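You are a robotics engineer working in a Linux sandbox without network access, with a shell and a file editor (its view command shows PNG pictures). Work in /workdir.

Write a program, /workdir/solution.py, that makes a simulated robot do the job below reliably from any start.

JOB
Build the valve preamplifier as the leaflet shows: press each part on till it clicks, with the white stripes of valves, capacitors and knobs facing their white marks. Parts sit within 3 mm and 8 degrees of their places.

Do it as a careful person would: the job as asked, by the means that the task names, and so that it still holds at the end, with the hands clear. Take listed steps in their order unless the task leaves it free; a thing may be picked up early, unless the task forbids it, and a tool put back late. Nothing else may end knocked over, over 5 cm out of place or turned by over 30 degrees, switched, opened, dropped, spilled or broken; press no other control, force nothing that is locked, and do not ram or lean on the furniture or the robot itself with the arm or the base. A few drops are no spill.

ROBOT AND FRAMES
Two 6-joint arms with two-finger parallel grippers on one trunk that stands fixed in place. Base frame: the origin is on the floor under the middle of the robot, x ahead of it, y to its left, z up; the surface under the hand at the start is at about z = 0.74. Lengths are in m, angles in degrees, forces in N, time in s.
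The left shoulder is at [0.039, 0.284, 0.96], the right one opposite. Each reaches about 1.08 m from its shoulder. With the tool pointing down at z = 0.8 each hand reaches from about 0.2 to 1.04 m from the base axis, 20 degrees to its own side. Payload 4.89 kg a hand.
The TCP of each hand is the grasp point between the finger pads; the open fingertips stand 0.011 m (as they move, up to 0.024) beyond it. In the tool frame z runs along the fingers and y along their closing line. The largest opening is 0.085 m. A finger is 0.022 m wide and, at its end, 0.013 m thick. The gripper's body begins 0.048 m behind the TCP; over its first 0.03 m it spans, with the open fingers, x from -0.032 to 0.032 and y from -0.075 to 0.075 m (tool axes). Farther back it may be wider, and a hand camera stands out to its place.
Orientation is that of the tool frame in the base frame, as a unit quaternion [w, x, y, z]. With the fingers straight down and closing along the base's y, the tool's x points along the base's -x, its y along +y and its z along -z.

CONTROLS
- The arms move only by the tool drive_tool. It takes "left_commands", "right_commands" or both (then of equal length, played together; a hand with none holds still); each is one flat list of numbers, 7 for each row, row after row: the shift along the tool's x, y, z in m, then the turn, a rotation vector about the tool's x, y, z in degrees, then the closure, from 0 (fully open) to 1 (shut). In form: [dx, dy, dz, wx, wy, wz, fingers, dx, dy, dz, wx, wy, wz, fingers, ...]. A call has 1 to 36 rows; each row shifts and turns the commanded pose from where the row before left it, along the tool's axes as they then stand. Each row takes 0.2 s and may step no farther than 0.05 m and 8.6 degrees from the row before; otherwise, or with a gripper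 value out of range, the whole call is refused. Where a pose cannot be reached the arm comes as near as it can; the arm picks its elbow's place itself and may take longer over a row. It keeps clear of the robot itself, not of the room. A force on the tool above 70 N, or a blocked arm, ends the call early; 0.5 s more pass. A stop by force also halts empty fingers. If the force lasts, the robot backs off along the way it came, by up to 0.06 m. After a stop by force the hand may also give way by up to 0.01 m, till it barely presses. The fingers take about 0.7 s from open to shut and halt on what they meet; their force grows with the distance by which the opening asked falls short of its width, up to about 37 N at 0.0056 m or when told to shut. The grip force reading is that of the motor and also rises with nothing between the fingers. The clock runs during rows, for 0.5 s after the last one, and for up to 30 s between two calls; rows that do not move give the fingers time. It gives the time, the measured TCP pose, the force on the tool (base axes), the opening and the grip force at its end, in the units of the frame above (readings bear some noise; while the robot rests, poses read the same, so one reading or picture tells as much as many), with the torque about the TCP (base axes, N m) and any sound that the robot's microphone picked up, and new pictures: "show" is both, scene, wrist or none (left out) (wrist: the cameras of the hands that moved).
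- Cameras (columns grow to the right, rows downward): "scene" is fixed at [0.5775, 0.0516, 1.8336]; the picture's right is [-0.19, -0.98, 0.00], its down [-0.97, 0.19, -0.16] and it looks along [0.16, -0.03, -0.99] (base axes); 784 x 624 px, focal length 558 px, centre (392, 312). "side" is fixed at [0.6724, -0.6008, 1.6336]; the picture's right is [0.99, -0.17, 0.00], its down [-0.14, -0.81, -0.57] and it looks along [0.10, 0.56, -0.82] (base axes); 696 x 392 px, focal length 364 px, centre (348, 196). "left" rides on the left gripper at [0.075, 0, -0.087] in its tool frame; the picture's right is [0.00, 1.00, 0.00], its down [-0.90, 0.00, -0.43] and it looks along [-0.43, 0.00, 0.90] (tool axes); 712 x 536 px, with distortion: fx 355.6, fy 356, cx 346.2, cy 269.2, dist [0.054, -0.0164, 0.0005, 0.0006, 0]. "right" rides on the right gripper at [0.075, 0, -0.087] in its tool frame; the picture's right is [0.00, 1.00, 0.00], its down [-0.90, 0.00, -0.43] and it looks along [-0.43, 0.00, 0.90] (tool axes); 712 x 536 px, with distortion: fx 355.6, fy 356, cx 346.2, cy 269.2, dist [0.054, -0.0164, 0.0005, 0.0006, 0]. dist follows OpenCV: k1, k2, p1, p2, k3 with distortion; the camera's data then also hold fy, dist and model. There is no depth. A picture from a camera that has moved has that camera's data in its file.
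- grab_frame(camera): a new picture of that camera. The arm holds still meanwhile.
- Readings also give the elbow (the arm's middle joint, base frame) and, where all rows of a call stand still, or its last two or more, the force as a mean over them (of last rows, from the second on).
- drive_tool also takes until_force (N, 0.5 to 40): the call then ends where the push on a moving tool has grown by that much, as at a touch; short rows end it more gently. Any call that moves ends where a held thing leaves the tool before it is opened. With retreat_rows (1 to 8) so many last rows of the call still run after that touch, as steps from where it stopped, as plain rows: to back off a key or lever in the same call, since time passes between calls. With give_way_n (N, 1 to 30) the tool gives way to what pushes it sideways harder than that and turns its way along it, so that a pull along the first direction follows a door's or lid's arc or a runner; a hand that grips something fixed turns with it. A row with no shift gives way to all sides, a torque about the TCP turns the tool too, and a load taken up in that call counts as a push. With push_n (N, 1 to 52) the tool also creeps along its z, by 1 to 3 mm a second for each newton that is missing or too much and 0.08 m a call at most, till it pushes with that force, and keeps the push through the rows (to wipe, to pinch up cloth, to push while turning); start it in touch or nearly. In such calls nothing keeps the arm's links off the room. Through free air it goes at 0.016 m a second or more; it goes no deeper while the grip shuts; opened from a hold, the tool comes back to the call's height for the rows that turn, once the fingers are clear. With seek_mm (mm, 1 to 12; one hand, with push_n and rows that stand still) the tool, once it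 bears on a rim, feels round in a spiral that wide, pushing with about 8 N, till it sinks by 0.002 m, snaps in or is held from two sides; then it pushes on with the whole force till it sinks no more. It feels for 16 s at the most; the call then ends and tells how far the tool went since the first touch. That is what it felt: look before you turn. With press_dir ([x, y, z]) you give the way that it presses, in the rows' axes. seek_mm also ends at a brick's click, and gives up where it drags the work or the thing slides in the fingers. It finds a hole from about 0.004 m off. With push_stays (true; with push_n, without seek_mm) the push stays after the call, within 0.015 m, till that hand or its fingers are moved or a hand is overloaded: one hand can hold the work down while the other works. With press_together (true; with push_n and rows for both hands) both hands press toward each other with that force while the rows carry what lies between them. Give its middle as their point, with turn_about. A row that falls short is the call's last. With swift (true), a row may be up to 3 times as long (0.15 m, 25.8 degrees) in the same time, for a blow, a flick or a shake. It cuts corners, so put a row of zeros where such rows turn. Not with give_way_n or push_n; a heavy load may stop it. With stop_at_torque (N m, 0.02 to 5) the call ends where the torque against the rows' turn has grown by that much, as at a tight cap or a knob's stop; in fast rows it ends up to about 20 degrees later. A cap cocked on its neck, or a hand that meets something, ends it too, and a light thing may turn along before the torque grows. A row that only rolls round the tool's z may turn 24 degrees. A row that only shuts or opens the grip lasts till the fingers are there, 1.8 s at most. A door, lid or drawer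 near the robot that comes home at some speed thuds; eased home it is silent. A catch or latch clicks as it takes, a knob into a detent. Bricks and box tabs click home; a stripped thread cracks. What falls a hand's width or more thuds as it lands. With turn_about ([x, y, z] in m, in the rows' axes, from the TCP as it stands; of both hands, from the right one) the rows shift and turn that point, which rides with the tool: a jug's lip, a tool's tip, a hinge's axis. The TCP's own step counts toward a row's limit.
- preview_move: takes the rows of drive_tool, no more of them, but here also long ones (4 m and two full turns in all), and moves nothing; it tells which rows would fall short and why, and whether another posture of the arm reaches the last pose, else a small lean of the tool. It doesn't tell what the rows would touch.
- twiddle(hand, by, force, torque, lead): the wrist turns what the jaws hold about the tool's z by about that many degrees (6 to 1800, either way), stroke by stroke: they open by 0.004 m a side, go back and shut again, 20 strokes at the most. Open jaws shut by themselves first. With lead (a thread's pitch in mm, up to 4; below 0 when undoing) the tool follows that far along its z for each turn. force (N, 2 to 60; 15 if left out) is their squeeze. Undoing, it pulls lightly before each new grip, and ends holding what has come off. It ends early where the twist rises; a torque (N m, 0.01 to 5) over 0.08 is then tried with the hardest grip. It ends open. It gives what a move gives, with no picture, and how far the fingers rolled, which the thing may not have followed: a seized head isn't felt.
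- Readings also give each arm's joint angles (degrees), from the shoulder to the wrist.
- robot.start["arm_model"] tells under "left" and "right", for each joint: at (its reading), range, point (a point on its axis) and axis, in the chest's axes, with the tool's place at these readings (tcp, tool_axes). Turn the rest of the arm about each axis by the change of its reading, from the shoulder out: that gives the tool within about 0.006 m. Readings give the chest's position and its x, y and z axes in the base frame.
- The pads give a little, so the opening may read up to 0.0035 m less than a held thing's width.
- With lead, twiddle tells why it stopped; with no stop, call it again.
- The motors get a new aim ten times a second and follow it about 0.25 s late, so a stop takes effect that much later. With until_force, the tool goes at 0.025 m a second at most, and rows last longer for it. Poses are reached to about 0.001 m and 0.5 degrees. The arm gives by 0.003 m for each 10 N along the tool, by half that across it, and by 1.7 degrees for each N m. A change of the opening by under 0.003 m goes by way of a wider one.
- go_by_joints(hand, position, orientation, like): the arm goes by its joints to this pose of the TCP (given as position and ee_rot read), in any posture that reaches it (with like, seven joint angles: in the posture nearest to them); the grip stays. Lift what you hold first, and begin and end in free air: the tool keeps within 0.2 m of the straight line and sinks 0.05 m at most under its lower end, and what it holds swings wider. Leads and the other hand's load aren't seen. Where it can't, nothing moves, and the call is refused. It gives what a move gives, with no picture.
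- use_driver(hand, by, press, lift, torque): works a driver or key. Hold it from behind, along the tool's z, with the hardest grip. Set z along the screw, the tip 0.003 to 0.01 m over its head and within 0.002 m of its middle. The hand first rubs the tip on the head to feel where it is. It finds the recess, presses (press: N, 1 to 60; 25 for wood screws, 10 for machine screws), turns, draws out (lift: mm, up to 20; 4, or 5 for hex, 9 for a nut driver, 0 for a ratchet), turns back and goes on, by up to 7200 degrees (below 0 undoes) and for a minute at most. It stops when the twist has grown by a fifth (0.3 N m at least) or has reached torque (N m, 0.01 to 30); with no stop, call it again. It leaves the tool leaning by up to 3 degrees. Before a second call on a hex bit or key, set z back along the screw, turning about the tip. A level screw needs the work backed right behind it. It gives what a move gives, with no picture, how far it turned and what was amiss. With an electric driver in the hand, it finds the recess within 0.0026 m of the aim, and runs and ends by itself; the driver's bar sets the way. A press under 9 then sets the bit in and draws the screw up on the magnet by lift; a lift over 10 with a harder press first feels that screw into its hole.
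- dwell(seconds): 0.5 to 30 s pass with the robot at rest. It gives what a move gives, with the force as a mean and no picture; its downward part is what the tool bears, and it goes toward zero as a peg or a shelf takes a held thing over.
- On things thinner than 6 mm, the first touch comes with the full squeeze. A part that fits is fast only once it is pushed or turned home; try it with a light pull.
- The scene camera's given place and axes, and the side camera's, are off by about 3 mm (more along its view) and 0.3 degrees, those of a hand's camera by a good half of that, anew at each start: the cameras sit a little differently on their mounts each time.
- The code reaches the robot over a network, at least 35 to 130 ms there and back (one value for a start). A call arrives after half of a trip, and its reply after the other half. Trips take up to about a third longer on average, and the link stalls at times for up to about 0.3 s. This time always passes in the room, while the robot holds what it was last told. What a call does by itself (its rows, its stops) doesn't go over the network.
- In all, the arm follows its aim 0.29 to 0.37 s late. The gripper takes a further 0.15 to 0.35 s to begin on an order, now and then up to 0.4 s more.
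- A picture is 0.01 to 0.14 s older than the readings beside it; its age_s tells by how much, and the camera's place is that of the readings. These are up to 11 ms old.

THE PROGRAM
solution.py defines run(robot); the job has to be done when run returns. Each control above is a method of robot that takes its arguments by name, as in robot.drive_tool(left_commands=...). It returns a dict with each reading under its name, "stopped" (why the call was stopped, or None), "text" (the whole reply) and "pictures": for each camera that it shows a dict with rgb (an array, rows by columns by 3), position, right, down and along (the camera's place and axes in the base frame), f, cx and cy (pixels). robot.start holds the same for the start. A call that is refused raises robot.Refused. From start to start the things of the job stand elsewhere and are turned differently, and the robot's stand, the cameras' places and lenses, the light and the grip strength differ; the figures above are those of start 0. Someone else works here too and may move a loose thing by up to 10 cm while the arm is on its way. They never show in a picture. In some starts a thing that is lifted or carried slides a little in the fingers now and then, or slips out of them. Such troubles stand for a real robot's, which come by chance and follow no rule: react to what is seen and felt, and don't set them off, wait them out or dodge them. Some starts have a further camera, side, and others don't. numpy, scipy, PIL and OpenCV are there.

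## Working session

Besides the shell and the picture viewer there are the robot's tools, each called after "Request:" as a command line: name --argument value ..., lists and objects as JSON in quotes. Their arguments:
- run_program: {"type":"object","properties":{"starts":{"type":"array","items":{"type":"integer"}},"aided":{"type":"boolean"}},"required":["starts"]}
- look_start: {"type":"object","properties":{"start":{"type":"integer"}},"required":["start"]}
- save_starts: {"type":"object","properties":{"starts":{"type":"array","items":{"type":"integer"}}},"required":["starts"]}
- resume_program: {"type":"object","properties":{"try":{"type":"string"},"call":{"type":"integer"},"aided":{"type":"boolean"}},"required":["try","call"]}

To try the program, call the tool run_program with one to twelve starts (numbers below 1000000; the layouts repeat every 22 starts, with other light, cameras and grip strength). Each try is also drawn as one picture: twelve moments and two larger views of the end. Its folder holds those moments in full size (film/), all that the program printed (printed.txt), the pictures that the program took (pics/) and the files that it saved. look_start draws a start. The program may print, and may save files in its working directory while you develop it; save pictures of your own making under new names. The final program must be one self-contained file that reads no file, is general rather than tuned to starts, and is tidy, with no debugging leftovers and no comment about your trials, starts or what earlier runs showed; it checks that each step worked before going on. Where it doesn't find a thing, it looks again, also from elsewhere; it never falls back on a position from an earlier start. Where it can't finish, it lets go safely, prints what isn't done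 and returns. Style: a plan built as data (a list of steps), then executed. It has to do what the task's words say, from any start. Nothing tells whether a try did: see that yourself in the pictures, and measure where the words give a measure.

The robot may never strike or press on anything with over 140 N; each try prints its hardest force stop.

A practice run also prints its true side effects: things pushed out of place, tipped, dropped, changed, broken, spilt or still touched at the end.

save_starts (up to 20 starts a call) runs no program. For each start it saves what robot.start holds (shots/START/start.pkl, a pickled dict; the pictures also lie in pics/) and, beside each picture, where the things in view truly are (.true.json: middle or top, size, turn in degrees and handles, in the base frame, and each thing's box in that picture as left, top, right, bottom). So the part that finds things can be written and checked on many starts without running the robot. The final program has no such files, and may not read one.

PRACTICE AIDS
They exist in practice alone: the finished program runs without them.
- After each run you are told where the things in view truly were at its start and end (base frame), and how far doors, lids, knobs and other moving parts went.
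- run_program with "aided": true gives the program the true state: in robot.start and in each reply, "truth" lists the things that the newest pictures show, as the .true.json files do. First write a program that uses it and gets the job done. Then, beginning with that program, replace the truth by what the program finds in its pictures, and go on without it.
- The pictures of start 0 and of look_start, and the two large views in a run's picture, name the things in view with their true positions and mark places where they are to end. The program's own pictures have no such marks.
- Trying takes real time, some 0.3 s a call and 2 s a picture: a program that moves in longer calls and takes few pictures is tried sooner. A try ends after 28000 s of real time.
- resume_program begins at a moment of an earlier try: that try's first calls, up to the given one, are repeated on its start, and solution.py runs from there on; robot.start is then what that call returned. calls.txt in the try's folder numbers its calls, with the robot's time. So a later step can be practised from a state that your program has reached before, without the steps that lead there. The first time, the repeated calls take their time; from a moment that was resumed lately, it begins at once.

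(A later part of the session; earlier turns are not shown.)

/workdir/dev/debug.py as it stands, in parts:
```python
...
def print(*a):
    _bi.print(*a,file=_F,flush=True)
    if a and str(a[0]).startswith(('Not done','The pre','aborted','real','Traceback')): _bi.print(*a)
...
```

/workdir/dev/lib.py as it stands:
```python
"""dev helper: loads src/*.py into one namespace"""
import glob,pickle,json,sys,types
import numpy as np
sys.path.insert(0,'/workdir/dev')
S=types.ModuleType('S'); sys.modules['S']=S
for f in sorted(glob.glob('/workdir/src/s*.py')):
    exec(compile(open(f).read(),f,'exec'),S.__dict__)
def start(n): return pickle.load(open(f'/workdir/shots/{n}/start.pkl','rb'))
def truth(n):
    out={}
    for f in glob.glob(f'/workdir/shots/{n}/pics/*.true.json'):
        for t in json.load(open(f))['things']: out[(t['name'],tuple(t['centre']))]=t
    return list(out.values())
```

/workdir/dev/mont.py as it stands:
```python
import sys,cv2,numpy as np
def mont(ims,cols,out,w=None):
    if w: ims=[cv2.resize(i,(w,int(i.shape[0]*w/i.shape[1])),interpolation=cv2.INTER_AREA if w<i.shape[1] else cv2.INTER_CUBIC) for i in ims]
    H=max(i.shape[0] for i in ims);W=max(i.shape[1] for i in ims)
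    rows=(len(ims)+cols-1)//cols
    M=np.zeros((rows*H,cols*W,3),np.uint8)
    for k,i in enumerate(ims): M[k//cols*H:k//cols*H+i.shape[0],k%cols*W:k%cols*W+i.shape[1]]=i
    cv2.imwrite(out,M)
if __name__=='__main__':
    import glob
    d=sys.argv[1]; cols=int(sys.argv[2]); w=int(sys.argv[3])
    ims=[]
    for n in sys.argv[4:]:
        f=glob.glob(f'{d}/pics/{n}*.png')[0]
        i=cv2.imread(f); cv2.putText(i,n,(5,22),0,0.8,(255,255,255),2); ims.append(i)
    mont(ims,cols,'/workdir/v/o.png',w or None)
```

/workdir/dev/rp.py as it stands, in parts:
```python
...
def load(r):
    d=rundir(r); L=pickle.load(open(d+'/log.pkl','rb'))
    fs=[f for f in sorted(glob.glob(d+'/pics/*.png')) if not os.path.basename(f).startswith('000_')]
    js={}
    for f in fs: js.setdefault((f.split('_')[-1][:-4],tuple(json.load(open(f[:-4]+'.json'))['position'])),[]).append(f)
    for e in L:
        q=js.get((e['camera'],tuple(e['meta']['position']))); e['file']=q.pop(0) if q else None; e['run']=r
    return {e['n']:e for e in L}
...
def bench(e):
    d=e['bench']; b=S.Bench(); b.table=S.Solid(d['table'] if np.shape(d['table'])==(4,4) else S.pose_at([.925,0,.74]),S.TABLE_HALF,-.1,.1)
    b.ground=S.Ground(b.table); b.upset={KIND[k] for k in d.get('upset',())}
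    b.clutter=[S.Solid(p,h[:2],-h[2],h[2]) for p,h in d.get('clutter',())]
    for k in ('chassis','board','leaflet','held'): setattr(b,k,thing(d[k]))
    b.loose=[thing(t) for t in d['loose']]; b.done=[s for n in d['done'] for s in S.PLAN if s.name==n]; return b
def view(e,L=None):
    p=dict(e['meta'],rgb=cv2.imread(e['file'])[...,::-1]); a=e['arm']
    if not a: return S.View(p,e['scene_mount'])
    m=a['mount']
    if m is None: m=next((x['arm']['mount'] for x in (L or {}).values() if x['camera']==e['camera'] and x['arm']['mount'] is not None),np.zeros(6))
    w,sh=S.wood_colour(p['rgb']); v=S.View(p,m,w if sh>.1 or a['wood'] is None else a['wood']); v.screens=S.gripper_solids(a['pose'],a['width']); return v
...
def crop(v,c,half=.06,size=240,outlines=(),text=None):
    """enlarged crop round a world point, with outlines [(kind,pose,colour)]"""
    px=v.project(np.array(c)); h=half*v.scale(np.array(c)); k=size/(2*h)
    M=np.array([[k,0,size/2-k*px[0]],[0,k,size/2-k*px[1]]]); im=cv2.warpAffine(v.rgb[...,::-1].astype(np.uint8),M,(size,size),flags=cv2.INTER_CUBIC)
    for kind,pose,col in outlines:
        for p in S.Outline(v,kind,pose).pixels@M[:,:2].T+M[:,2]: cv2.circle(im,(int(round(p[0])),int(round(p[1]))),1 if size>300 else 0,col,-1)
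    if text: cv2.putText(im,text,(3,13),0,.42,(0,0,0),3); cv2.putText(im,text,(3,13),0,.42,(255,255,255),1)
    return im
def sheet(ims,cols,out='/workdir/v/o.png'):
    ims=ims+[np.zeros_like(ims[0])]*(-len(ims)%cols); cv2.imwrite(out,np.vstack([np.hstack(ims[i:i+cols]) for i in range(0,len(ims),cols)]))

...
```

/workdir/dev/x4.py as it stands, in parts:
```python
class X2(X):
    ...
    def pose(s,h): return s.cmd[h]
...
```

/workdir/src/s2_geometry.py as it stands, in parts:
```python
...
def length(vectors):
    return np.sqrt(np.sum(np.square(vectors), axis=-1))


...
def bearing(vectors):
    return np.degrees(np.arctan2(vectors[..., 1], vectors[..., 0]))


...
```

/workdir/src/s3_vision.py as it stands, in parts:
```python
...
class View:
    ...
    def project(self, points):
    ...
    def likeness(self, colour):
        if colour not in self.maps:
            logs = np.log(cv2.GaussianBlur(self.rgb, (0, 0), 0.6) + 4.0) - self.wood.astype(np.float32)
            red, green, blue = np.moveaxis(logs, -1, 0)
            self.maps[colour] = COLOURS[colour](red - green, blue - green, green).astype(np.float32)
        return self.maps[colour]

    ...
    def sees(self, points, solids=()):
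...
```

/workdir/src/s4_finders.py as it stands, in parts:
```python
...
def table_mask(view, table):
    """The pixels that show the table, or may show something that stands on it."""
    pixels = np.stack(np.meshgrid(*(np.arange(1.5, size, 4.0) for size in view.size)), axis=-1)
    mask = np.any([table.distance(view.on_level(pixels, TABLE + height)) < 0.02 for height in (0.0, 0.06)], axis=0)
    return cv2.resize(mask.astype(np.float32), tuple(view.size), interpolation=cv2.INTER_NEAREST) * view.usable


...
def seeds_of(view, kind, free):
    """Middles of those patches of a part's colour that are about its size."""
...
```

```bash
cd /workdir && cat src/s4_finders.py | sed -n 1,68p; sed -n '/the loose parts/,$p' src/s4_finders.py | head -220
```

```text
# ------------------------------------------------------------------ finding the big things

def find_table(view):
    """The table's top as a solid. Its front edge is the line at which the wood begins most sharply."""
    step, best = 0.005, (-np.inf, None)
    grid = np.pad(square_grid(0.7, step), ((0, 0), (0, 0), (0, 1)))[:, 90:191]
    for yaw in np.arange(-15.0, 15.1, 1.0):
        frame = pose_at([0.6, 0.0, TABLE], turn(Z, yaw))
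        seen = view.sees(apply(frame, grid))
        wood = (sample(view.likeness('wood'), view.project(apply(frame, grid))) * seen).sum(axis=0) / (seen.sum(axis=0) + 20)
        rise = np.convolve(wood, np.r_[np.ones(6), -np.ones(6)], 'valid')
        if rise.max() > best[0]:
            best = rise.max(), frame @ pose_at([grid[0, rise.argmax() + 6, 0] - step / 2 + TABLE_HALF[0], 0.0, 0.0])
    return Solid(best[1], TABLE_HALF, -0.1, 0.1)


def table_mask(view, table):
    """The pixels that show the table, or may show something that stands on it."""
    pixels = np.stack(np.meshgrid(*(np.arange(1.5, size, 4.0) for size in view.size)), axis=-1)
    mask = np.any([table.distance(view.on_level(pixels, TABLE + height)) < 0.02 for height in (0.0, 0.06)], axis=0)
    return cv2.resize(mask.astype(np.float32), tuple(view.size), interpolation=cv2.INTER_NEAREST) * view.usable


def find_furnishing(view, kind, table, old=None):
    """The chassis, the board or the leaflet: the rectangle of its size that best holds its colour.

    Where it was seen before and still fits there, the old sighting stands.
    """
    likeness = view.likeness(kind.colour) * (view.usable if kind is LEAFLET else table_mask(view, table))
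    size = int(2 * kind.half[1] * view.scale(view.on_level(view.middle, TABLE)))
    if kind is LEAFLET:
        likeness = cv2.morphologyEx(likeness, cv2.MORPH_CLOSE, np.ones((5, 5)))
        for contour in cv2.findContours((likeness > 0.5).astype(np.uint8), cv2.RETR_EXTERNAL, cv2.CHAIN_APPROX_SIMPLE)[0]:
            cv2.fillPoly(likeness, [contour], 1.0)
    peak = cv2.minMaxLoc(cv2.blur(likeness, (size, size), borderType=cv2.BORDER_CONSTANT))[3]
    lean = LEAFLET_LEAN if kind is LEAFLET else 0.0
    stance = pose_at(kind.half[1] * np.sin(np.radians(lean)) * Z, turn(X, lean))
    grid = square_grid(kind.half[0] + 0.016, 0.008).reshape(-1, 2)
    over = (np.abs(grid) - kind.half).max(axis=1)
    is_used = (over < 0.016) & ((over > -0.024) | (np.arange(len(grid)) % 3 == 0))
    face, is_inner = apply(stance, np.c_[grid, np.full(len(grid), kind.height)][is_used]), over[is_used] < 0.0
    score, place, yaw = 0.0, view.on_level(np.array(peak), TABLE + face[:, 2].mean()) - face[:, 2].mean() * Z, -90.0
    for step, spread, count in ((0.024, 36.0 if lean else 90.0, 19), (0.009, 9.0, 7), (0.003, 3.0, 7)):
        places, tries = place + np.pad(square_grid(3.5 * step, step).reshape(-1, 2), ((0, 0), (0, 1))), []
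        for angle in yaw + np.linspace(-spread, spread, count):
            points = face @ turn(Z, angle).T + places[:, None]
            seen, values = view.sees(points), sample(likeness, view.project(points))
            inner, border = ((values * seen)[:, part].sum(axis=1) / (seen[:, part].sum(axis=1) + 10)
                             for part in (is_inner, ~is_inner))
            best = np.argmax(inner - 0.5 * border)
            tries.append(((inner - 0.5 * border)[best], places[best], angle))
        score, place, yaw = max(tries, key=lambda item: item[0])
    if score < 0.3:
        return old
    fits = [snap_to_edges(view, kind, pose_at(place, turn(Z, yaw + flip)) @ stance, LEVEL_FREEDOM)
            for flip in ((0.0,) if lean else (0.0, 180.0))]
    if old:
        score, pose = min(fits, key=lambda fit: difference(fit[1], old.pose)[1])
        if difference(pose, old.pose)[0] < 0.012 or snap_to_edges(view, kind, old.pose, 0.3 * LEVEL_FREEDOM)[0] > score - 0.05:
            old.seen_from = min(old.seen_from, length(place - view.eye))
            return old
        fits = [(score, pose)]
    elif kind is CHASSIS:
        back_row = [[x, BACK_ROW + y, SOCKET_TOP] for x in np.arange(-0.135, 0.135, 0.004) for y in (-0.008, 0.008)]
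        fits = [(-sample(likeness, view.project(apply(pose, back_row))).mean(), pose) for _, pose in fits]
    return Thing(kind, max(fits, key=lambda fit: fit[0])[1], length(place - view.eye))
```

```bash
cd /workdir/dev && cat > /tmp/a.py <<'E'
from rp import *
L=load((12,57)); c=np.array([.622,-.033,.78]); ims=[]
for n,e in L.items():
    v=view(e,L)
    if v.sees(c[None])[0] and (e['camera']=='scene' or S.length(c-v.eye)<.4):
        ims.append(crop(v,c,.09,240,(),'%d %s %.2f'%(n,e['camera'],S.length(c-v.eye))))
print(len(ims)); sheet(ims[:12],6)
E
PYTHONPATH=. python3 /tmp/a.py
```

```text
Traceback (most recent call last):
  File "/tmp/a.py", line 1, in <module>
    from rp import *
  File "/workdir/dev/rp.py", line 2, in <module>
    from lib import *
  File "/workdir/dev/lib.py", line 7, in <module>
    exec(compile(open(f).read(),f,'exec'),S.__dict__)
    ~~~~^^^^^^^^^^^^^^^^^^^^^^^^^^^^^^^^^^^^^^^^^^^^^
  File "/workdir/src/s1_head.py", line 15, in <module>
    import cv2
ModuleNotFoundError: No module named 'cv2'
```

View /workdir/v/o.png

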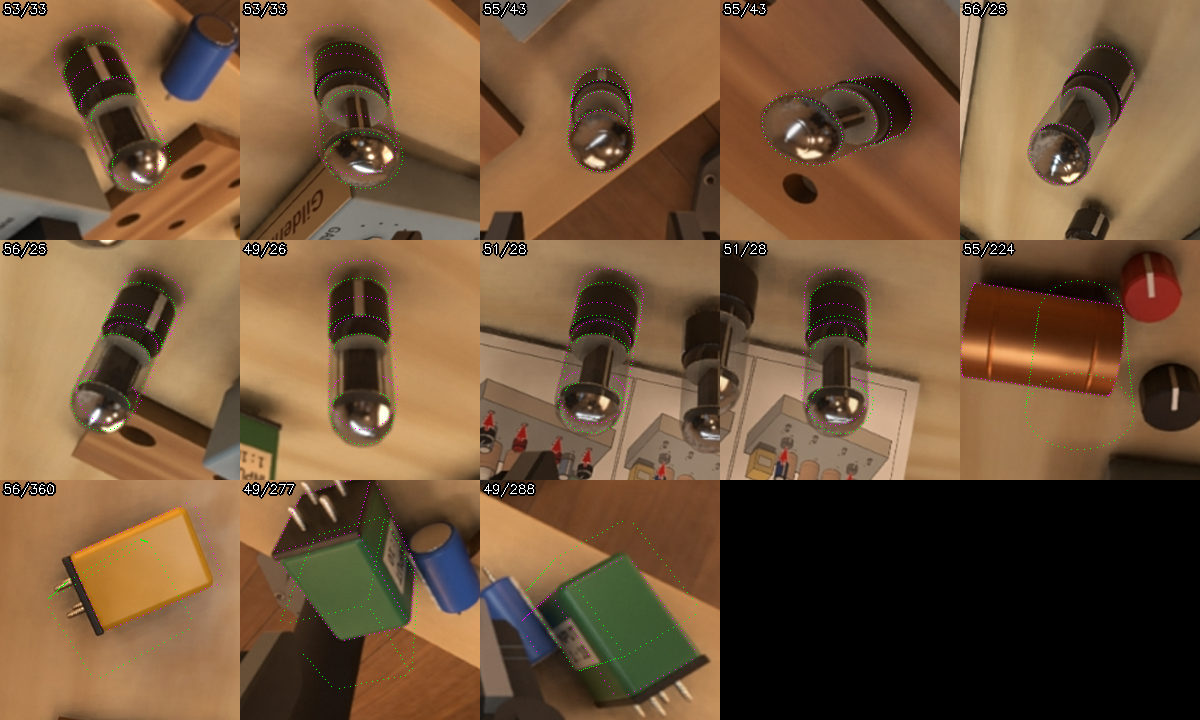

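```bash
cd /workdir/dev && echo $PYTHONPATH; cat > /usr/local/bin/dv <<'E' 2>/dev/null || echo nowrite
#!/bin/bash
cd /workdir/dev; PYTHONPATH=/workdir/dev:$PYTHONPATH exec python3 "${@:--}"
E
cat > /workdir/dev/dv <<'E'
#!/bin/bash
cd /workdir/dev; PYTHONPATH=/workdir/dev:$PYTHONPATH exec python3 "${@:--}"
E
chmod +x /workdir/dev/dv; rm -f /usr/local/bin/dv 2>/dev/null; /workdir/dev/dv /tmp/a.py; grep -n "^def \|^class \|^# ---" ../src/s4_finders.py
```

```text
nowrite
15
1:# ------------------------------------------------------------------ finding the big things
3:def find_table(view):
17:def table_mask(view, table):
24:def find_furnishing(view, kind, table, old=None):
69:class Ground:
94:# ------------------------------------------------------------------ the chassis's print and holes
96:def landmarks():
114:def landmarks_in_sight(view, pose, solids):
121:def align_landmarks(view, pose, solids, reach):
139:def spot_landmarks(view, pose, solids):
156:def fit_chassis(views, pose, solids, mount=None, reach=0.004):
187:# ------------------------------------------------------------------ finding the parts
192:def resting_poses(kind):
206:def holes_of(board):
210:def guesses_at(view, kind, pixel, slabs):
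222:def guesses_in_holes(kind, slabs):
229:def seeds_of(view, kind, free):
252:def evenness(view, kind, pose):
261:def settle(view, kind, pose, solids, freedom=LEVEL_FREEDOM, reach=0.0):
270:def is_same_stance(kind, first, second):
278:def best_fits(view, kind, guesses, reach, solids, count):
288:def find_parts(view, kind, free, slabs, solids, odds):
301:def likeliest_stance(view, part, slabs, solids, has_fallen):
325:def turn_in_hand(view, kind, pose):bash: /usr/local/bin/dv: No such file or directory
```

View /workdir/v/o.png

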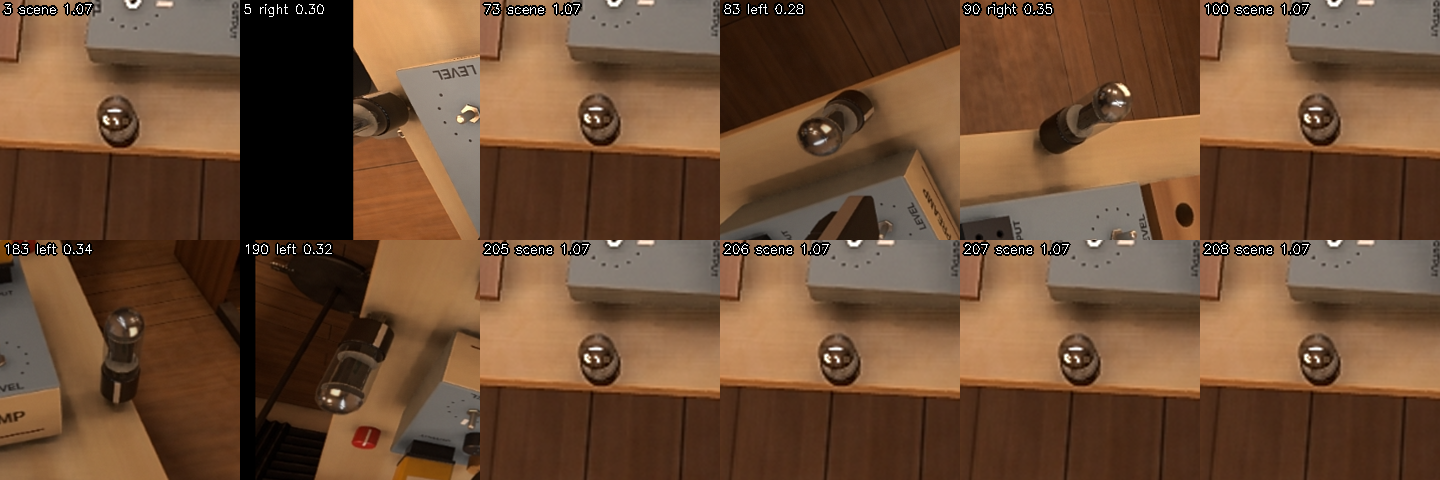

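```bash
cd /workdir && sed -n 187,332p src/s4_finders.py
```

```text
# ------------------------------------------------------------------ finding the parts

SURE, NEW, FOUND, LOST = 0.75, 0.62, 0.52, 0.42      # the matches at which a part is trusted, believed, confirmed and given up


def resting_poses(kind):
    """The ways in which a part may rest with its middle over the origin, and how unlikely each is if it never fell."""
    yaws = np.arange(0.0, 180.0, 15.0)
    standing = [0.0] if kind.is_round else yaws
    poses = [(pose_at(kind.pins * Z, turn(Z, yaw)), 0.0) for yaw in standing if kind is not CAPACITOR]
    if kind.pins and kind is not VALVE:
        poses += [(pose_at(kind.height * Z, turn(Z, yaw) @ DOWNWARD), 0.12) for yaw in standing]
    for roll, yaw in itertools.product((0,) if kind.is_round else (0, 1), np.r_[yaws, yaws + 180.0] if kind is VALVE else yaws):
        rotation = turn(Z, yaw) @ turn(Y, 90.0) @ turn(Z, 90.0 * roll)
        poses.append((pose_at(kind.half[roll] * Z - rotation[:, 2] * kind.height / 2, rotation),
                      0.0 if kind is CAPACITOR else 0.1))
    return poses


def holes_of(board):
    return [apply(board.pose, [x, y, BOARD.height]) for x, y, _ in BOARD_HOLES] if board else []


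def guesses_at(view, kind, pixel, slabs):
    """Poses of a part that would show at this pixel, on the table or on a slab, and how unlikely each is."""
    levels = [(None, 0.0), *((slab, slab.kind.height) for slab in slabs), *((slab, SOCKET_TOP) for slab in slabs if slab.kind is CHASSIS)]
    guesses = []
    for (slab, level), (pose, penalty) in itertools.product(levels, resting_poses(kind)):
        middle = apply(pose, [0.0, 0.0, kind.height / 2])
        place = view.on_level(pixel, TABLE + level + middle[2])
        if [other for other in slabs if other.is_under(place)] == ([slab] if slab else []):
            guesses.append((shifted(pose, place - middle), penalty + (0.06 if slab else 0.0)))
    return guesses


def guesses_in_holes(kind, slabs):
    """For each of the board's holes, the poses of a part that stands with its pins in it."""
    holes = [hole for slab in slabs if slab.kind is BOARD and kind.pins for hole in holes_of(slab)]
    yaws = [0.0] if kind.is_round else np.arange(0.0, 180.0, 15.0)
    return [(hole + kind.height / 2 * Z, [(pose_at(hole, turn(Z, yaw)), 0.0) for yaw in yaws]) for hole in holes]


def seeds_of(view, kind, free):
    """Middles of those patches of a part's colour that are about its size."""
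    likeness = np.maximum(view.likeness(kind.colour), (kind is BLACK_KNOB) * view.likeness(kind.second_colour))
    patches = (likeness * free > 0.5).astype(np.uint8)
    gap = 2 * int(0.004 * view.scale(view.on_level(view.middle, TABLE))) + 1
    patches = cv2.morphologyEx(patches, cv2.MORPH_CLOSE, cv2.getStructuringElement(cv2.MORPH_ELLIPSE, (gap, gap)))
    count, labels, stats, middles = cv2.connectedComponentsWithStats(patches)
    seeds = []
    for index in range(1, count):
        left, top, width, height, area = stats[index]
        scale = view.scale(view.on_level(middles[index], TABLE + kind.height / 2))
        share = area / (2 * kind.half[0] * max(kind.height, 2 * kind.half[0]) * scale ** 2)
        is_cut = min(left, top, *(view.size - [left + width, top + height])) == 0
        if 0.06 < share < (1.5 if is_cut else 5.0):
            pixels = np.argwhere(labels == index)[:, ::-1].astype(np.float32)
            seeds.append(middles[index])
            if share > 1.0:
                way = np.linalg.svd(pixels - middles[index], full_matrices=False)[2][0]
                along = (pixels - middles[index]) @ way
                seeds += [pixels[along * side > 0.25 * along.std()].mean(axis=0) for side in (-1, 1)]
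    return seeds


def evenness(view, kind, pose):
    """How plain the middle of a part looks, from 0 to 1: a knob is plain, a valve's glass glitters."""
    centre = apply(pose, [0.0, 0.0, kind.height - (VALVE_GLASS if kind is VALVE else 0.0)])
    disc = square_grid(1.0, 0.125).reshape(-1, 2)
    pixels = view.project(centre) + disc[length(disc) < 1.0] * 0.0105 * view.scale(centre)
    logs = np.log(sample(view.rgb, pixels).mean(axis=1) + 15.0)
    return ramp(-np.median(np.abs(logs - np.median(logs))), -0.16, -0.07)


def settle(view, kind, pose, solids, freedom=LEVEL_FREEDOM, reach=0.0):
    """Fits a pose that is nearly right, or right to within a reach; tells how well the part then matches."""
    ranges = [pixels for pixels in (9.0, 6.0) if pixels < reach * view.scale(pose[:3, 3])] + [4.0, 3.0, 2.0, 1.5, 1.5]
    score, pose = snap_to_edges(view, kind, pose, freedom, solids, ranges)
    if kind.colour == 'dark' and pose[2, 2] > 0.98:
        score -= 0.25 * abs(evenness(view, kind, pose) - (kind is BLACK_KNOB))
    return score, pose


def is_same_stance(kind, first, second):
    """Whether two poses put a part's body alike, but for its place on the level."""
    rise = apply(first, kind.height / 2 * Z)[2] - apply(second, kind.height / 2 * Z)[2]
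    agreement = first[:3, 2] @ second[:3, 2]
    agreement = agreement if kind is VALVE else abs(agreement) * (kind.is_round or abs(first[:3, 0] @ second[:3, 0]))
    return abs(rise) < 0.008 and agreement > 0.9


def best_fits(view, kind, guesses, reach, solids, count):
    """The guesses that match best, each of another stance, fitted to the view: (match, unlikeliness, pose)."""
    tries, fits = [(*search(view, kind, pose, reach, solids), penalty) for pose, penalty in guesses], []
    for score, pose, penalty in sorted(tries, key=lambda item: item[2] - item[0]):
        if score > 0.3 and len(fits) < count and not any(is_same_stance(kind, pose, other) for *_, other in fits):
            score, pose = settle(view, kind, pose, solids, reach=0.005)
            fits.append((score, penalty, pose))
    return fits


def find_parts(view, kind, free, slabs, solids, odds):
    """Parts of one kind where the picture is free, in poses no more unlikely than 'odds': (match, kind, pose)."""
    groups = [(guesses_at(view, kind, pixel, slabs), 1.1 * kind.half[0]) for pixel in seeds_of(view, kind, free)]
    groups += [(guesses, 0.008) for middle, guesses in guesses_in_holes(kind, slabs)
               if sample(free, view.project(middle)) > 0.5 and view.sees(middle[None])[0]]
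    found = []
    for guesses, reach in groups:
        for score, penalty, pose in best_fits(view, kind, [guess for guess in guesses if guess[1] <= odds], reach, solids, 3):
            hidden = 1.0 - Outline(view, kind, pose, solids).share
            found.append((score - penalty - 0.5 * max(hidden - 0.15, 0.0), kind, pose))
    return found


def likeliest_stance(view, part, slabs, solids, has_fallen):
    """Weighs a part's fitted pose against the other ways in which it could rest there.

    Gives the best one's match and pose, and its lead over the next.
    """
    kind, pixel, scale = part.kind, view.project(part.centre), view.scale(part.centre)
    near = cv2.circle(np.zeros_like(view.usable), tuple(pixel.round().astype(int).tolist()), int(0.065 * scale), 1.0, -1)
    seeds = [seed for seed in seeds_of(view, kind, near)[:1] if 0.006 < length(seed - pixel) / scale < 0.035]
    guesses = [guess for place in (pixel, *seeds) for guess in guesses_at(view, kind, place, slabs)]
    for middle, poses in guesses_in_holes(kind, slabs):
        guesses += poses if length(view.project(middle) - pixel) < 0.015 * scale else []
    guesses = [(pose, 0.0 if has_fallen else penalty) for pose, penalty in guesses]
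    own = min([penalty for pose, penalty in guesses if is_same_stance(kind, pose, part.pose)], default=0.0)
    if kind.is_round and part.is_upright:
        guesses = [guess for guess in guesses if not is_same_stance(kind, guess[0], part.pose)]
    fits = []
    for score, penalty, pose in [(settle(view, kind, part.pose, solids)[0], own - 0.03, part.pose),
                                 *best_fits(view, kind, guesses, 0.012, solids, 4)]:
        is_wrong_way_up = kind.pins and abs(pose[2, 2]) > 0.9 and end_verdict(view, kind, pose, solids) is False
        fits.append((score - penalty - (0.2 if is_wrong_way_up else 0.0), score, pose))
    merit, score, pose = max(fits, key=lambda fit: fit[0])
    return score, pose, merit - max([fit[0] for fit in fits if not is_same_stance(kind, fit[2], pose)], default=0.0)


def turn_in_hand(view, kind, pose):
    """By how much a held knob has turned from this pose, as far as its pointer shows; it may also hang lower."""
    slides = [pose @ pose_at(-drop * Z) for drop in np.arange(-0.003, 0.018, 0.001)]
    nearest = max(slides, key=lambda slide: match(view, kind, Outline(view, kind, slide))[0])
    freedom = np.vstack([pose[:3, :3] * [0.0007, 0.0007, 0.002], np.zeros((3, 3))])
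    score, shown = snap_to_edges(view, kind, nearest, freedom, ranges=(8, 6, 4, 3, 2))
    angle = stripe_angle(view, kind, shown, [])[0] if score > FOUND else None
    return 0.0 if angle is None else wrapped(angle)
```

```bash
cd /workdir && cat src/s3_vision.py
```

```text
# ------------------------------------------------------------------ pictures

def is_neutral_dark(red, blue, light):
    return (ramp(-light, 0.28, 0.55) * ramp(-red, -0.30, -0.15) * ramp(blue, -0.45, -0.25)
            * ramp(-blue, -0.55, -0.42) * ramp(red + 0.9 * blue, -0.35, -0.2))


# How like a colour a pixel is, from its log ratios red/green and blue/green and its log
# brightness, each taken against the table's wood.
COLOURS = {
    'blue': lambda red, blue, light: ramp(blue, 0.40, 0.54),
    'green': lambda red, blue, light: ramp(-red - 0.9 * blue, 0.12, 0.26) * ramp(-red, 0.15, 0.3),
    'red': lambda red, blue, light: ramp(red + blue, 0.22, 0.4) * ramp(red, 0.1, 0.25),
    'yellow': lambda red, blue, light: (ramp(-blue - 1.5 * red, 0.1, 0.28) * ramp(-blue, 0.1, 0.25)
                                        * ramp(red, -0.2, -0.1) * ramp(light, -1.5, -1.1)),
    'copper': lambda red, blue, light: ramp(red + 0.12 * blue, 0.17, 0.27) * ramp(-red - blue, -0.25, -0.1),
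    'dark': is_neutral_dark,
    'shade': lambda red, blue, light: ramp(-light, 0.35, 0.6),
    'grey': lambda red, blue, light: ramp(blue, 0.15, 0.28) * ramp(-blue, -0.60, -0.48),
    'steel': lambda red, blue, light: ramp(blue, 0.22, 0.29) * ramp(-blue, -0.55, -0.45) * ramp(light, -0.7, -0.45),
    'paper': lambda red, blue, light: ramp(blue, 0.09, 0.14) * ramp(-blue, -0.30, -0.26) * ramp(light, 0.0, 0.1),
    'teak': lambda red, blue, light: ramp(red + 0.6 * blue, 0.035, 0.075) * ramp(-red, -0.35, -0.25),
    'foreign': lambda red, blue, light: ramp(np.hypot(red, blue), 0.2, 0.3),
    'wood': lambda red, blue, light: ramp(-np.hypot(red, blue), -0.22, -0.12) * ramp(light, -0.65, -0.45),
}


def wood_colour(rgb):
    """The table's colour in a picture (logs of r, g, b) and the share of the picture that shows it."""
    logs = np.log(rgb[::3, ::3].reshape(-1, 3) + 4.0)
    red, blue = logs[:, 0] - logs[:, 1], logs[:, 2] - logs[:, 1]
    wood = (red > 0.12) & (red < 0.42) & (blue > -0.62) & (blue < -0.26) & (logs[:, 1] > np.log(90.0))
    return (np.median(logs[wood], axis=0) if wood.any() else np.log([190.0, 142.0, 96.0])), wood.mean()


class View:
    """One picture and its camera. 'mount' corrects the camera's given pose, in its own axes."""

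    def __init__(self, picture, mount=np.zeros(6), wood=None):
        self.rgb = np.asarray(picture['rgb'], np.float32)
        self.size = np.array(self.rgb.shape[1::-1])
        axes = np.stack([picture['right'], picture['down'], picture['along']], axis=1)
        self.given_pose = pose_at(picture['position'], axes)
        self.focal = np.array([picture['f'], picture.get('fy', picture['f'])])
        self.middle = np.array([picture['cx'], picture['cy']]) - 0.5
        self.distortion = np.array(picture.get('dist', np.zeros(5)), float)
        self.wood = wood_colour(self.rgb)[0] if wood is None else wood
        self.screens = []                                   # solids of the robot that block the sight
        self.usable = np.ones(self.rgb.shape[:2], np.float32)
        self.maps = {}
        self.remount(mount)

    def remount(self, mount):
        self.pose = self.given_pose @ pose_at(mount[:3], Rotation.from_rotvec(mount[3:]).as_matrix())
        self.eye = self.pose[:3, 3]

    def project(self, points):
        inner = local(self.pose, points)
        depth = np.maximum(inner[..., 2], 1e-3)
        x, y = np.clip(inner[..., 0] / depth, -1.6, 1.6), np.clip(inner[..., 1] / depth, -1.6, 1.6)
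        k1, k2, p1, p2, k3 = self.distortion
        square = x * x + y * y
        gain = 1 + square * (k1 + square * (k2 + square * k3))
        return self.middle + self.focal * np.stack([x * gain + 2 * p1 * x * y + p2 * (square + 2 * x * x),
                                                    y * gain + 2 * p2 * x * y + p1 * (square + 2 * y * y)], axis=-1)

    def on_level(self, pixels, height):
        """Where the rays through these pixels meet a level plane."""
        flat = (np.reshape(pixels, (-1, 1, 2)) - self.middle) / self.focal
        flat = cv2.undistortPoints(flat, np.eye(3), self.distortion).reshape(-1, 2)
        rays = np.c_[flat, np.ones(len(flat))] @ self.pose[:3, :3].T
        points = self.eye + rays * ((height - self.eye[2]) / np.minimum(rays[:, 2], -1e-3))[:, None]
        return points.reshape(np.shape(pixels)[:-1] + (3,))

    def scale(self, point):
        """Pixels to the metre at a point."""
        return self.focal[0] / max(local(self.pose, point)[2], 0.03)

    def spread(self, point):
        """How loosely the view fixes a place on a level: the covariance of its x and y."""
        way = unit(point - self.eye)
        ahead = unit(way[:2])
        return (0.004 * length(point - self.eye)) ** 2 * (np.eye(2) + (1.0 / (way[2] ** 6 + 1e-3) - 1.0) * np.outer(ahead, ahead))

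    def likeness(self, colour):
        if colour not in self.maps:
            logs = np.log(cv2.GaussianBlur(self.rgb, (0, 0), 0.6) + 4.0) - self.wood.astype(np.float32)
            red, green, blue = np.moveaxis(logs, -1, 0)
            self.maps[colour] = COLOURS[colour](red - green, blue - green, green).astype(np.float32)
        return self.maps[colour]

    def slopes(self):
        """The picture's gradients along columns and rows, as shares of its local brightness."""
        if 'slopes' not in self.maps:
            smooth = cv2.GaussianBlur(self.rgb, (0, 0), 0.8)
            level = 8.0 * (cv2.GaussianBlur(self.rgb.mean(axis=2), (0, 0), 2.0)[..., None] + 30.0)
            self.maps['slopes'] = [cv2.Sobel(smooth, cv2.CV_32F, *order) / level for order in ((1, 0), (0, 1))]
        return self.maps['slopes']

    def edge_strength(self, pixels, normals):
        along_x, along_y = (sample(slope, pixels) for slope in self.slopes())
        return length(along_x * normals[..., :1] + along_y * normals[..., 1:])

    def sees(self, points, solids=()):
        pixels = self.project(points)
        seen = np.all((pixels > 3) & (pixels < self.size - 4), axis=-1) & (sample(self.usable, pixels) > 0.5)
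        middle = points.reshape(-1, 3).mean(axis=0)
        spread, way = length(points - middle).max(), unit(middle - self.eye)
        for solid in (*self.screens, *solids):
            if length(cross(solid.centre - self.eye, way)) < spread + length(solid.half):
                seen &= ~solid.hides(self.eye, points)
        return seen

    def blot(self, mask, solids, margin=0.002):
        """Clears the mask where these solids show, and gives it back."""
        for solid in solids:
            hull = cv2.convexHull(self.project(solid.skin(0.02)).round().astype(np.int32))
            cv2.fillConvexPoly(mask, hull, 0)
            cv2.polylines(mask, [hull], True, 0, 2 * int(np.ceil(margin * self.scale(solid.centre))))
        return mask


def sample(image, pixels):
    """The image's values at pixel positions, in an array of any shape."""
    flat = np.asarray(pixels, np.float32).reshape(-1, 2)
    grid = np.zeros((len(flat) // 128 + 1, 128, 2), np.float32)
    grid.reshape(-1, 2)[:len(flat)] = flat
    values = cv2.remap(image, grid, None, cv2.INTER_LINEAR, borderMode=cv2.BORDER_REPLICATE)
    return values.reshape((-1,) + image.shape[2:])[:len(flat)].reshape(np.shape(pixels)[:-1] + image.shape[2:])


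def square_grid(reach, step):
    ticks = np.arange(-int(reach / step), int(reach / step) + 1) * step
    return np.stack(np.meshgrid(ticks, ticks), axis=-1)


# ------------------------------------------------------------------ the outlines of things

RING = radial(np.arange(0.0, 360.0, 7.5))
VALVE_BASE, VALVE_GLASS = 0.021, 0.014
VALVE_RINGS = ((0.015, VALVE_BASE), (0.012, 0.029), (0.012, 0.055))     # the base's top and the two mica discs


def edge_rows(points, tangents, is_outer):
    """Rows of: a point on an edge, the edge's direction, whether the edge is on the silhouette."""
    rows = np.empty((len(points), 7))
    rows[:, :3], rows[:, 3:6], rows[:, 6] = points, tangents, is_outer
    return rows


def rim_edges(eye, radius, height, is_end_seen, centre=np.zeros(3)):
    facing = RING @ (eye - centre) > radius
    return edge_rows(centre + RING * radius + height * Z, cross(Z, RING), facing != is_end_seen)[facing | is_end_seen]


def flank_edges(eye, radius, low, high):
    spread = np.degrees(np.arccos(min(radius / length(eye[:2] + 1e-9), 1.0)))
    heights = np.arange(low + 0.002, high - 0.001 if spread > 20.0 else low, 0.002)
    sides = radial(bearing(eye) + np.array([-spread, spread]))
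    return edge_rows((radius * sides[:, None] + heights[:, None] * Z).reshape(-1, 3), Z, True)


def box_edges(eye, half, height, rounding, spacing):
    half, middle, rows = np.array([*half, height / 2]), height / 2 * Z, []
    for along, first, second in ((0, 1, 2), (1, 2, 0), (2, 0, 1)):
        tangent = np.eye(3)[along]
        offsets = np.linspace(-1, 1, int(2 * half[along] / spacing) + 1)[:, None] * (half[along] - 0.003) * tangent
        for signs in itertools.product((-1, 1), repeat=2):
            normals = np.eye(3)[[first, second]] * np.array(signs)[:, None]
            seen, diagonal = normals @ (eye - middle) > half[[first, second]], normals.sum(axis=0)
            if seen.any():
                corner = middle + diagonal * (half - rounding)
                outward = unit(diagonal if seen.all() else cross(tangent, eye - corner))
                rows.append(edge_rows(corner + np.sign(outward @ diagonal) * outward * rounding + offsets,
                                      tangent, not seen.all()))
    return np.vstack(rows)


def valve_edges(eye):
    dome = (VALVE.height - VALVE_GLASS) * Z
    way, distance = unit(eye - dome), length(eye - dome)
    first = unit(cross(way, Z + 1e-3 * X))
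    outward = RING[:, :1] * first + RING[:, 1:2] * cross(way, first)
    sine = VALVE_GLASS / distance
    points = dome + VALVE_GLASS * (sine * way + np.sqrt(1 - sine ** 2) * outward)
    crown = edge_rows(points, cross(way, outward), True)[points[:, 2] > dome[2]]
    collars = np.vstack([rim_edges(eye, radius, height, False) for radius, height in VALVE_RINGS])
    collars[:, 6] = False
    body = np.vstack([rim_edges(eye, VALVE.half[0], 0.0, eye[2] < 0.0), collars,
                      flank_edges(eye, VALVE.half[0], 0.0, VALVE_BASE),
                      flank_edges(eye, VALVE_GLASS, VALVE_BASE, dome[2])[::2]])
    behind = (length(cross(dome + 0.003 * Z - eye, unit(body[:, :3] - eye))) < VALVE_GLASS - 0.003) & (eye[2] > dome[2])
    return np.vstack([crown, body[~behind]])


def edges_of(kind, eye):
    """The edges that a thing shows to an eye, in its own frame."""
    if kind is VALVE:
        return valve_edges(eye)
    if kind is BOARD:
        holes = [edge_rows([x, y, kind.height] + radius * RING[::2], cross(Z, RING[::2]), False) for x, y, radius in BOARD_HOLES]
        return np.vstack([box_edges(eye, kind.half, kind.height, 0.0, 0.008), *holes])
    if not kind.is_round:
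        return box_edges(eye, kind.half, kind.height, 0.0015, 0.003 if kind.pins else 0.01)
    radius = kind.half[0]
    return np.vstack([rim_edges(eye, radius, 0.0, eye[2] < 0.0), flank_edges(eye, radius, 0.0, kind.height),
                      rim_edges(eye, radius, kind.height, eye[2] > kind.height)])


class Outline:
    """The edges of a thing at a pose that a view shows."""

    def __init__(self, view, kind, pose, solids=()):
        rows = edges_of(kind, local(pose, view.eye))
        points = apply(pose, rows[:, :3])
        seen = view.sees(points, solids)
        self.share = seen.mean()
        rows, self.points = rows[seen], points[seen]
        self.pixels = view.project(self.points)
        tangent = unit(view.project(self.points + 1e-4 * rows[:, 3:6] @ pose[:3, :3].T) - self.pixels)
        self.normals = tangent[:, ::-1] * [1.0, -1.0]
        middle = apply(pose, [0.0, 0.0, kind.height / 2])
        self.normals *= np.where(np.sum(self.normals * (self.pixels - view.project(middle)), axis=1) < 0, -1, 1)[:, None]
        self.outer = rows[:, 6] > 0.5
        self.span = 2 * min(*kind.half, 0.02) * view.scale(middle)


def match(view, kind, outline, shifts=np.zeros((1, 2))):
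    """How well an outline, shifted in the picture, lies on edges and round the thing's colour (0 to 1)."""
    if outline.outer.sum() < 8:
        return np.zeros(len(shifts))
    pixels = outline.pixels + shifts[:, None]
    edge = ramp(view.edge_strength(pixels, outline.normals), 0.008, 0.05).mean(axis=1)
    offsets = np.array([-max(0.1 * outline.span, 1.2), -0.3 * outline.span, max(0.1 * outline.span, 2.0)])
    rings = pixels[:, outline.outer] + outline.normals[outline.outer] * offsets[:, None, None, None]
    own, second = sample(view.likeness(kind.colour), rings), sample(view.likeness(kind.second_colour), rings[:2])
    inside = np.maximum(own[:2], 0.75 * second).mean(axis=(0, 2)) * ramp(own[:2].mean(axis=(0, 2)), -0.02, 0.08)
    return 0.45 * edge + 0.55 * np.maximum(inside - 0.7 * own[2].mean(axis=1), 0.0)


def strangeness(offsets, spread):
    """How many standard deviations long level offsets are."""
    return np.sqrt(np.sum((offsets[..., :2] @ np.linalg.inv(spread)) * offsets[..., :2], axis=-1))


def search(view, kind, pose, reach, solids=(), spread=None):
    """The best level shift of a pose within a reach, with its match. With a spread, likely shifts are favoured."""
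    outline = Outline(view, kind, pose, solids)
    if outline.share < 0.3:
        return 0.0, pose
    middle = apply(pose, [0.0, 0.0, kind.height / 2])
    span = reach * view.scale(middle)
    shifts = square_grid(span, max(span / (7.0 if spread is None else 14.0), 1.0)).reshape(-1, 2)
    offsets = view.on_level(view.project(middle) + shifts, middle[2]) - middle
    shifts, offsets = (rows[length(offsets) < 1.5 * reach] for rows in (shifts, offsets))
    scores = match(view, kind, outline, shifts)
    if spread is not None:
        scores -= np.minimum(0.006 * strangeness(offsets, spread) ** 2, 0.1)
    return scores.max(), shifted(pose, offsets[scores.argmax()])


LEVEL_FREEDOM = np.diag([0.005, 0.005, 0.0, 0.0, 0.0, 0.1])
FULL_FREEDOM = np.diag([0.005, 0.005, 0.004, 0.15, 0.15, 0.15])


def snap_to_edges(view, kind, pose, freedom, solids=(), ranges=(4.0, 3.0, 2.0, 1.5, 1.5)):
    """Moves a pose till its outline lies on the picture's edges.

    The columns of 'freedom' are the twists that it may make, each of a likely size.
    """
    start, pivot, amounts = pose, apply(pose, [0.0, 0.0, kind.height / 2]), np.zeros(freedom.shape[1])
    for reach in ranges:
        outline = Outline(view, kind, pose, solids)
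        if len(outline.points) < 12:
            break
        offsets, normals = np.arange(-reach - 0.5, reach + 0.6, 0.25), outline.normals[:, None]
        strength = view.edge_strength(outline.pixels[:, None] + offsets[:, None] * normals, normals)
        is_peak = (strength[:, 1:-1] >= strength[:, :-2]) & (strength[:, 1:-1] > strength[:, 2:])
        merit = is_peak * np.sqrt(strength[:, 1:-1]) * np.exp(-0.5 * (offsets[1:-1] / reach) ** 2)
        peak = merit.argmax(axis=1) + 1
        around = np.take_along_axis(strength, np.clip(peak[:, None] + np.arange(-4, 5), 0, len(offsets) - 1), axis=1)
        bulk = np.maximum(around - 0.8 * around[:, 4:5], 1e-9)
        misses = offsets[peak] + 0.25 * (bulk @ np.arange(-4, 5)) / bulk.sum(axis=1)
        trust = is_peak.any(axis=1) * ramp(around[:, 4], 0.008, 0.05) * np.where(outline.outer, 1.0, 0.5)
        motions = freedom[:3].T[:, None] + cross(freedom[3:].T[:, None], outline.points - pivot)
        jacobian = np.sum((view.project(outline.points + 0.01 * motions) - outline.pixels) * outline.normals, axis=-1).T * 100
        step = np.zeros_like(amounts)
        for _ in range(4):
            weights = trust / (1 + ((misses - jacobian @ step) / (0.3 * reach)) ** 2)
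            step = np.linalg.solve(jacobian.T @ (jacobian * weights[:, None]) + np.eye(len(step)),
                                   jacobian.T @ (weights * misses) - amounts)
        amounts += step
        pose = twisted(start, freedom @ amounts, pivot)
    return match(view, kind, Outline(view, kind, pose, solids))[0], pose


# ------------------------------------------------------------------ stripes and ends

def end_verdict(view, kind, pose, solids):
    """Whether the pose has the part's top at the right end: True, False, or None if no end shows well."""
    if kind in (VALVE, SHIELD):
        return True
    for height, normal, is_top in ((kind.height, Z, True), (0.0, -Z, False)):
        points = apply(pose, height * Z + np.pad(square_grid(0.007, 0.00175).reshape(-1, 2), ((0, 0), (0, 1))))
        seen, facing = view.sees(points, solids), unit(local(pose, view.eye) - height * Z) @ normal
        if seen.mean() < 0.6 or facing < max(0.3, 450.0 / view.scale(points[0])):
            continue
        if kind.pins:
            underside = sample(view.likeness('blue' if kind is CAPACITOR else 'dark'), view.project(points[seen])).mean()
            if abs(underside - 0.3) > 0.12:
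                return bool(underside < 0.3) == is_top
        elif stripe_angle(view, kind, pose if is_top else flipped(kind, pose), solids)[0] is not None:
            return is_top
        elif facing > 0.6 and view.sees(apply(pose, height * Z + kind.half[0] * RING), solids).all():
            return not is_top
    return None


def pointer_slant(view, kind, pose):
    """The angle between a knob's x and its pointer, which lies nearly along it."""
    along, across = np.linspace(0.42 * kind.half[0], kind.half[0] - 0.0025, 12), np.linspace(-0.003, 0.003, 31)
    points = along[:, None, None] * X + across[:, None] * Y + (kind.height + 0.0004) * Z
    values = sample(view.rgb, view.project(apply(pose, points)))[..., 1]
    weights = np.maximum(values - (0.4 * values.max(axis=1) + 0.6 * np.percentile(values, 25, axis=1))[:, None], 1e-6)
    slope = np.polyfit(along, weights @ across / weights.sum(axis=1), 1, w=weights.sum(axis=1))[0]
    return np.clip(np.degrees(slope), -12.0, 12.0)


def stripe_tracks(view, kind, pose):
    """Where a round part's white mark may show: radii, heights, its width, a picture in which it
    stands out, and the share of the track that may fail to show it."""
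    radius, logs = kind.half[0], np.log(view.rgb + 12.0)
    if kind is VALVE:
        return [(np.full(8, radius + 0.0003), np.linspace(0.003, VALVE_BASE - 0.003, 8), 0.0046, logs[..., 1], 0.34)]
    if kind is CAPACITOR:
        without_gloss = (1.0 - view.likeness('blue')) * (logs[..., 0] - view.wood[0] + 1.2).astype(np.float32)
        side = np.full(8, radius + 0.0007), np.linspace(0.004, kind.height - 0.004, 8), 0.0056, without_gloss, 0.34
        end = radius + np.linspace(-0.0004, 0.0028, 12), np.full(12, kind.height - 0.0007), 0.0056, logs.min(axis=2), 0.85
        return [side, end] if pose[2, 2] > 0.98 else [side]
    return [(np.linspace(0.4 * radius, radius - 0.0015, 8), np.full(8, kind.height + 0.0004), 0.0025, logs[..., 1], 0.34)]


def stripe_angle(view, kind, pose, solids):
    """By how much a round part's pose must spin to face its stripe, or None; and the directions seen to be blank."""
    eye, angles = local(pose, view.eye), np.arange(0.0, 360.0, 1.5)
    blank = np.zeros(len(angles), bool)
    for radii, heights, width, picture, misses in stripe_tracks(view, kind, pose):
        is_on_top = heights[0] == heights[-1]
        lateral = np.array([-0.5 * width - 0.0016, -0.25 * width, 0.0, 0.25 * width, 0.5 * width + 0.0016])
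        around = radial(angles[:, None, None] + np.degrees(lateral / radii[:, None]))
        points = around * radii[:, None, None] + heights[:, None, None] * Z
        facing = np.sum(unit(eye - points) * (Z if is_on_top else around), axis=-1)
        world = apply(pose, points)
        pixels = view.project(world)
        seen = np.all(view.sees(world, solids) & (facing > (0.4 if is_on_top else 0.12)), axis=2)
        seen &= length(pixels[:, :, 3] - pixels[:, :, 1]) > 1.0
        values = sample(picture, pixels)
        contrast = values[..., 1:4].mean(axis=2) - values[..., [0, 4]].max(axis=2)
        count = seen.sum(axis=1)
        ordered = np.sort(np.where(seen, contrast, np.inf), axis=1)
        score = np.where(count >= 3, ordered[np.arange(len(angles)), (misses * count).astype(int)], 0.0)
        peak, offsets = np.argmax(score), np.arange(-12, 13)
        if score[peak] > 0.3:
            weights = np.maximum(score[(peak + offsets) % len(angles)] - 0.3 * score[peak], 0.0)
            angle = angles[peak] + 1.5 * (weights @ offsets) / weights.sum()
            return angle + (0.0 if kind.pins else 0.7 * pointer_slant(view, kind, spun(pose, angle))), []
        if not is_on_top:
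            blank |= (count >= 4) & (np.median(facing[..., 2], axis=1) > 0.3)
    return None, list(radial(angles[blank]) @ pose[:3, :3].T)
```

```bash
cd /workdir && dev/dv <<'E'
from rp import *
L=load((12,57)); c=np.array([.622,-.033,.78]); ims=[]
for n in (73,83,90):
    e=L[n]; v=view(e,L); b=bench(e); m=S.table_mask(v,b.table); d=v.likeness('dark')
    print(n,b.table.pose[:3,3].round(3),S.bearing(b.table.pose[:3,0]),[ (s-v.project(c)).round() for s in S.seeds_of(v,S.VALVE,m) if S.length(s-v.project(c))<60])
    v.rgb=np.dstack([d*255,d*m*255,m*120]); ims.append(crop(v,c,.15,400,(),str(n)))
sheet(ims,3)
E
```

```text
73 [0.928 0.    0.74 ] 0.0 [array([ 41., -24.]), array([ 11., -26.])]
83 [0.928 0.    0.74 ] 0.0 []
90 [0.928 0.    0.74 ] 0.0 []
```

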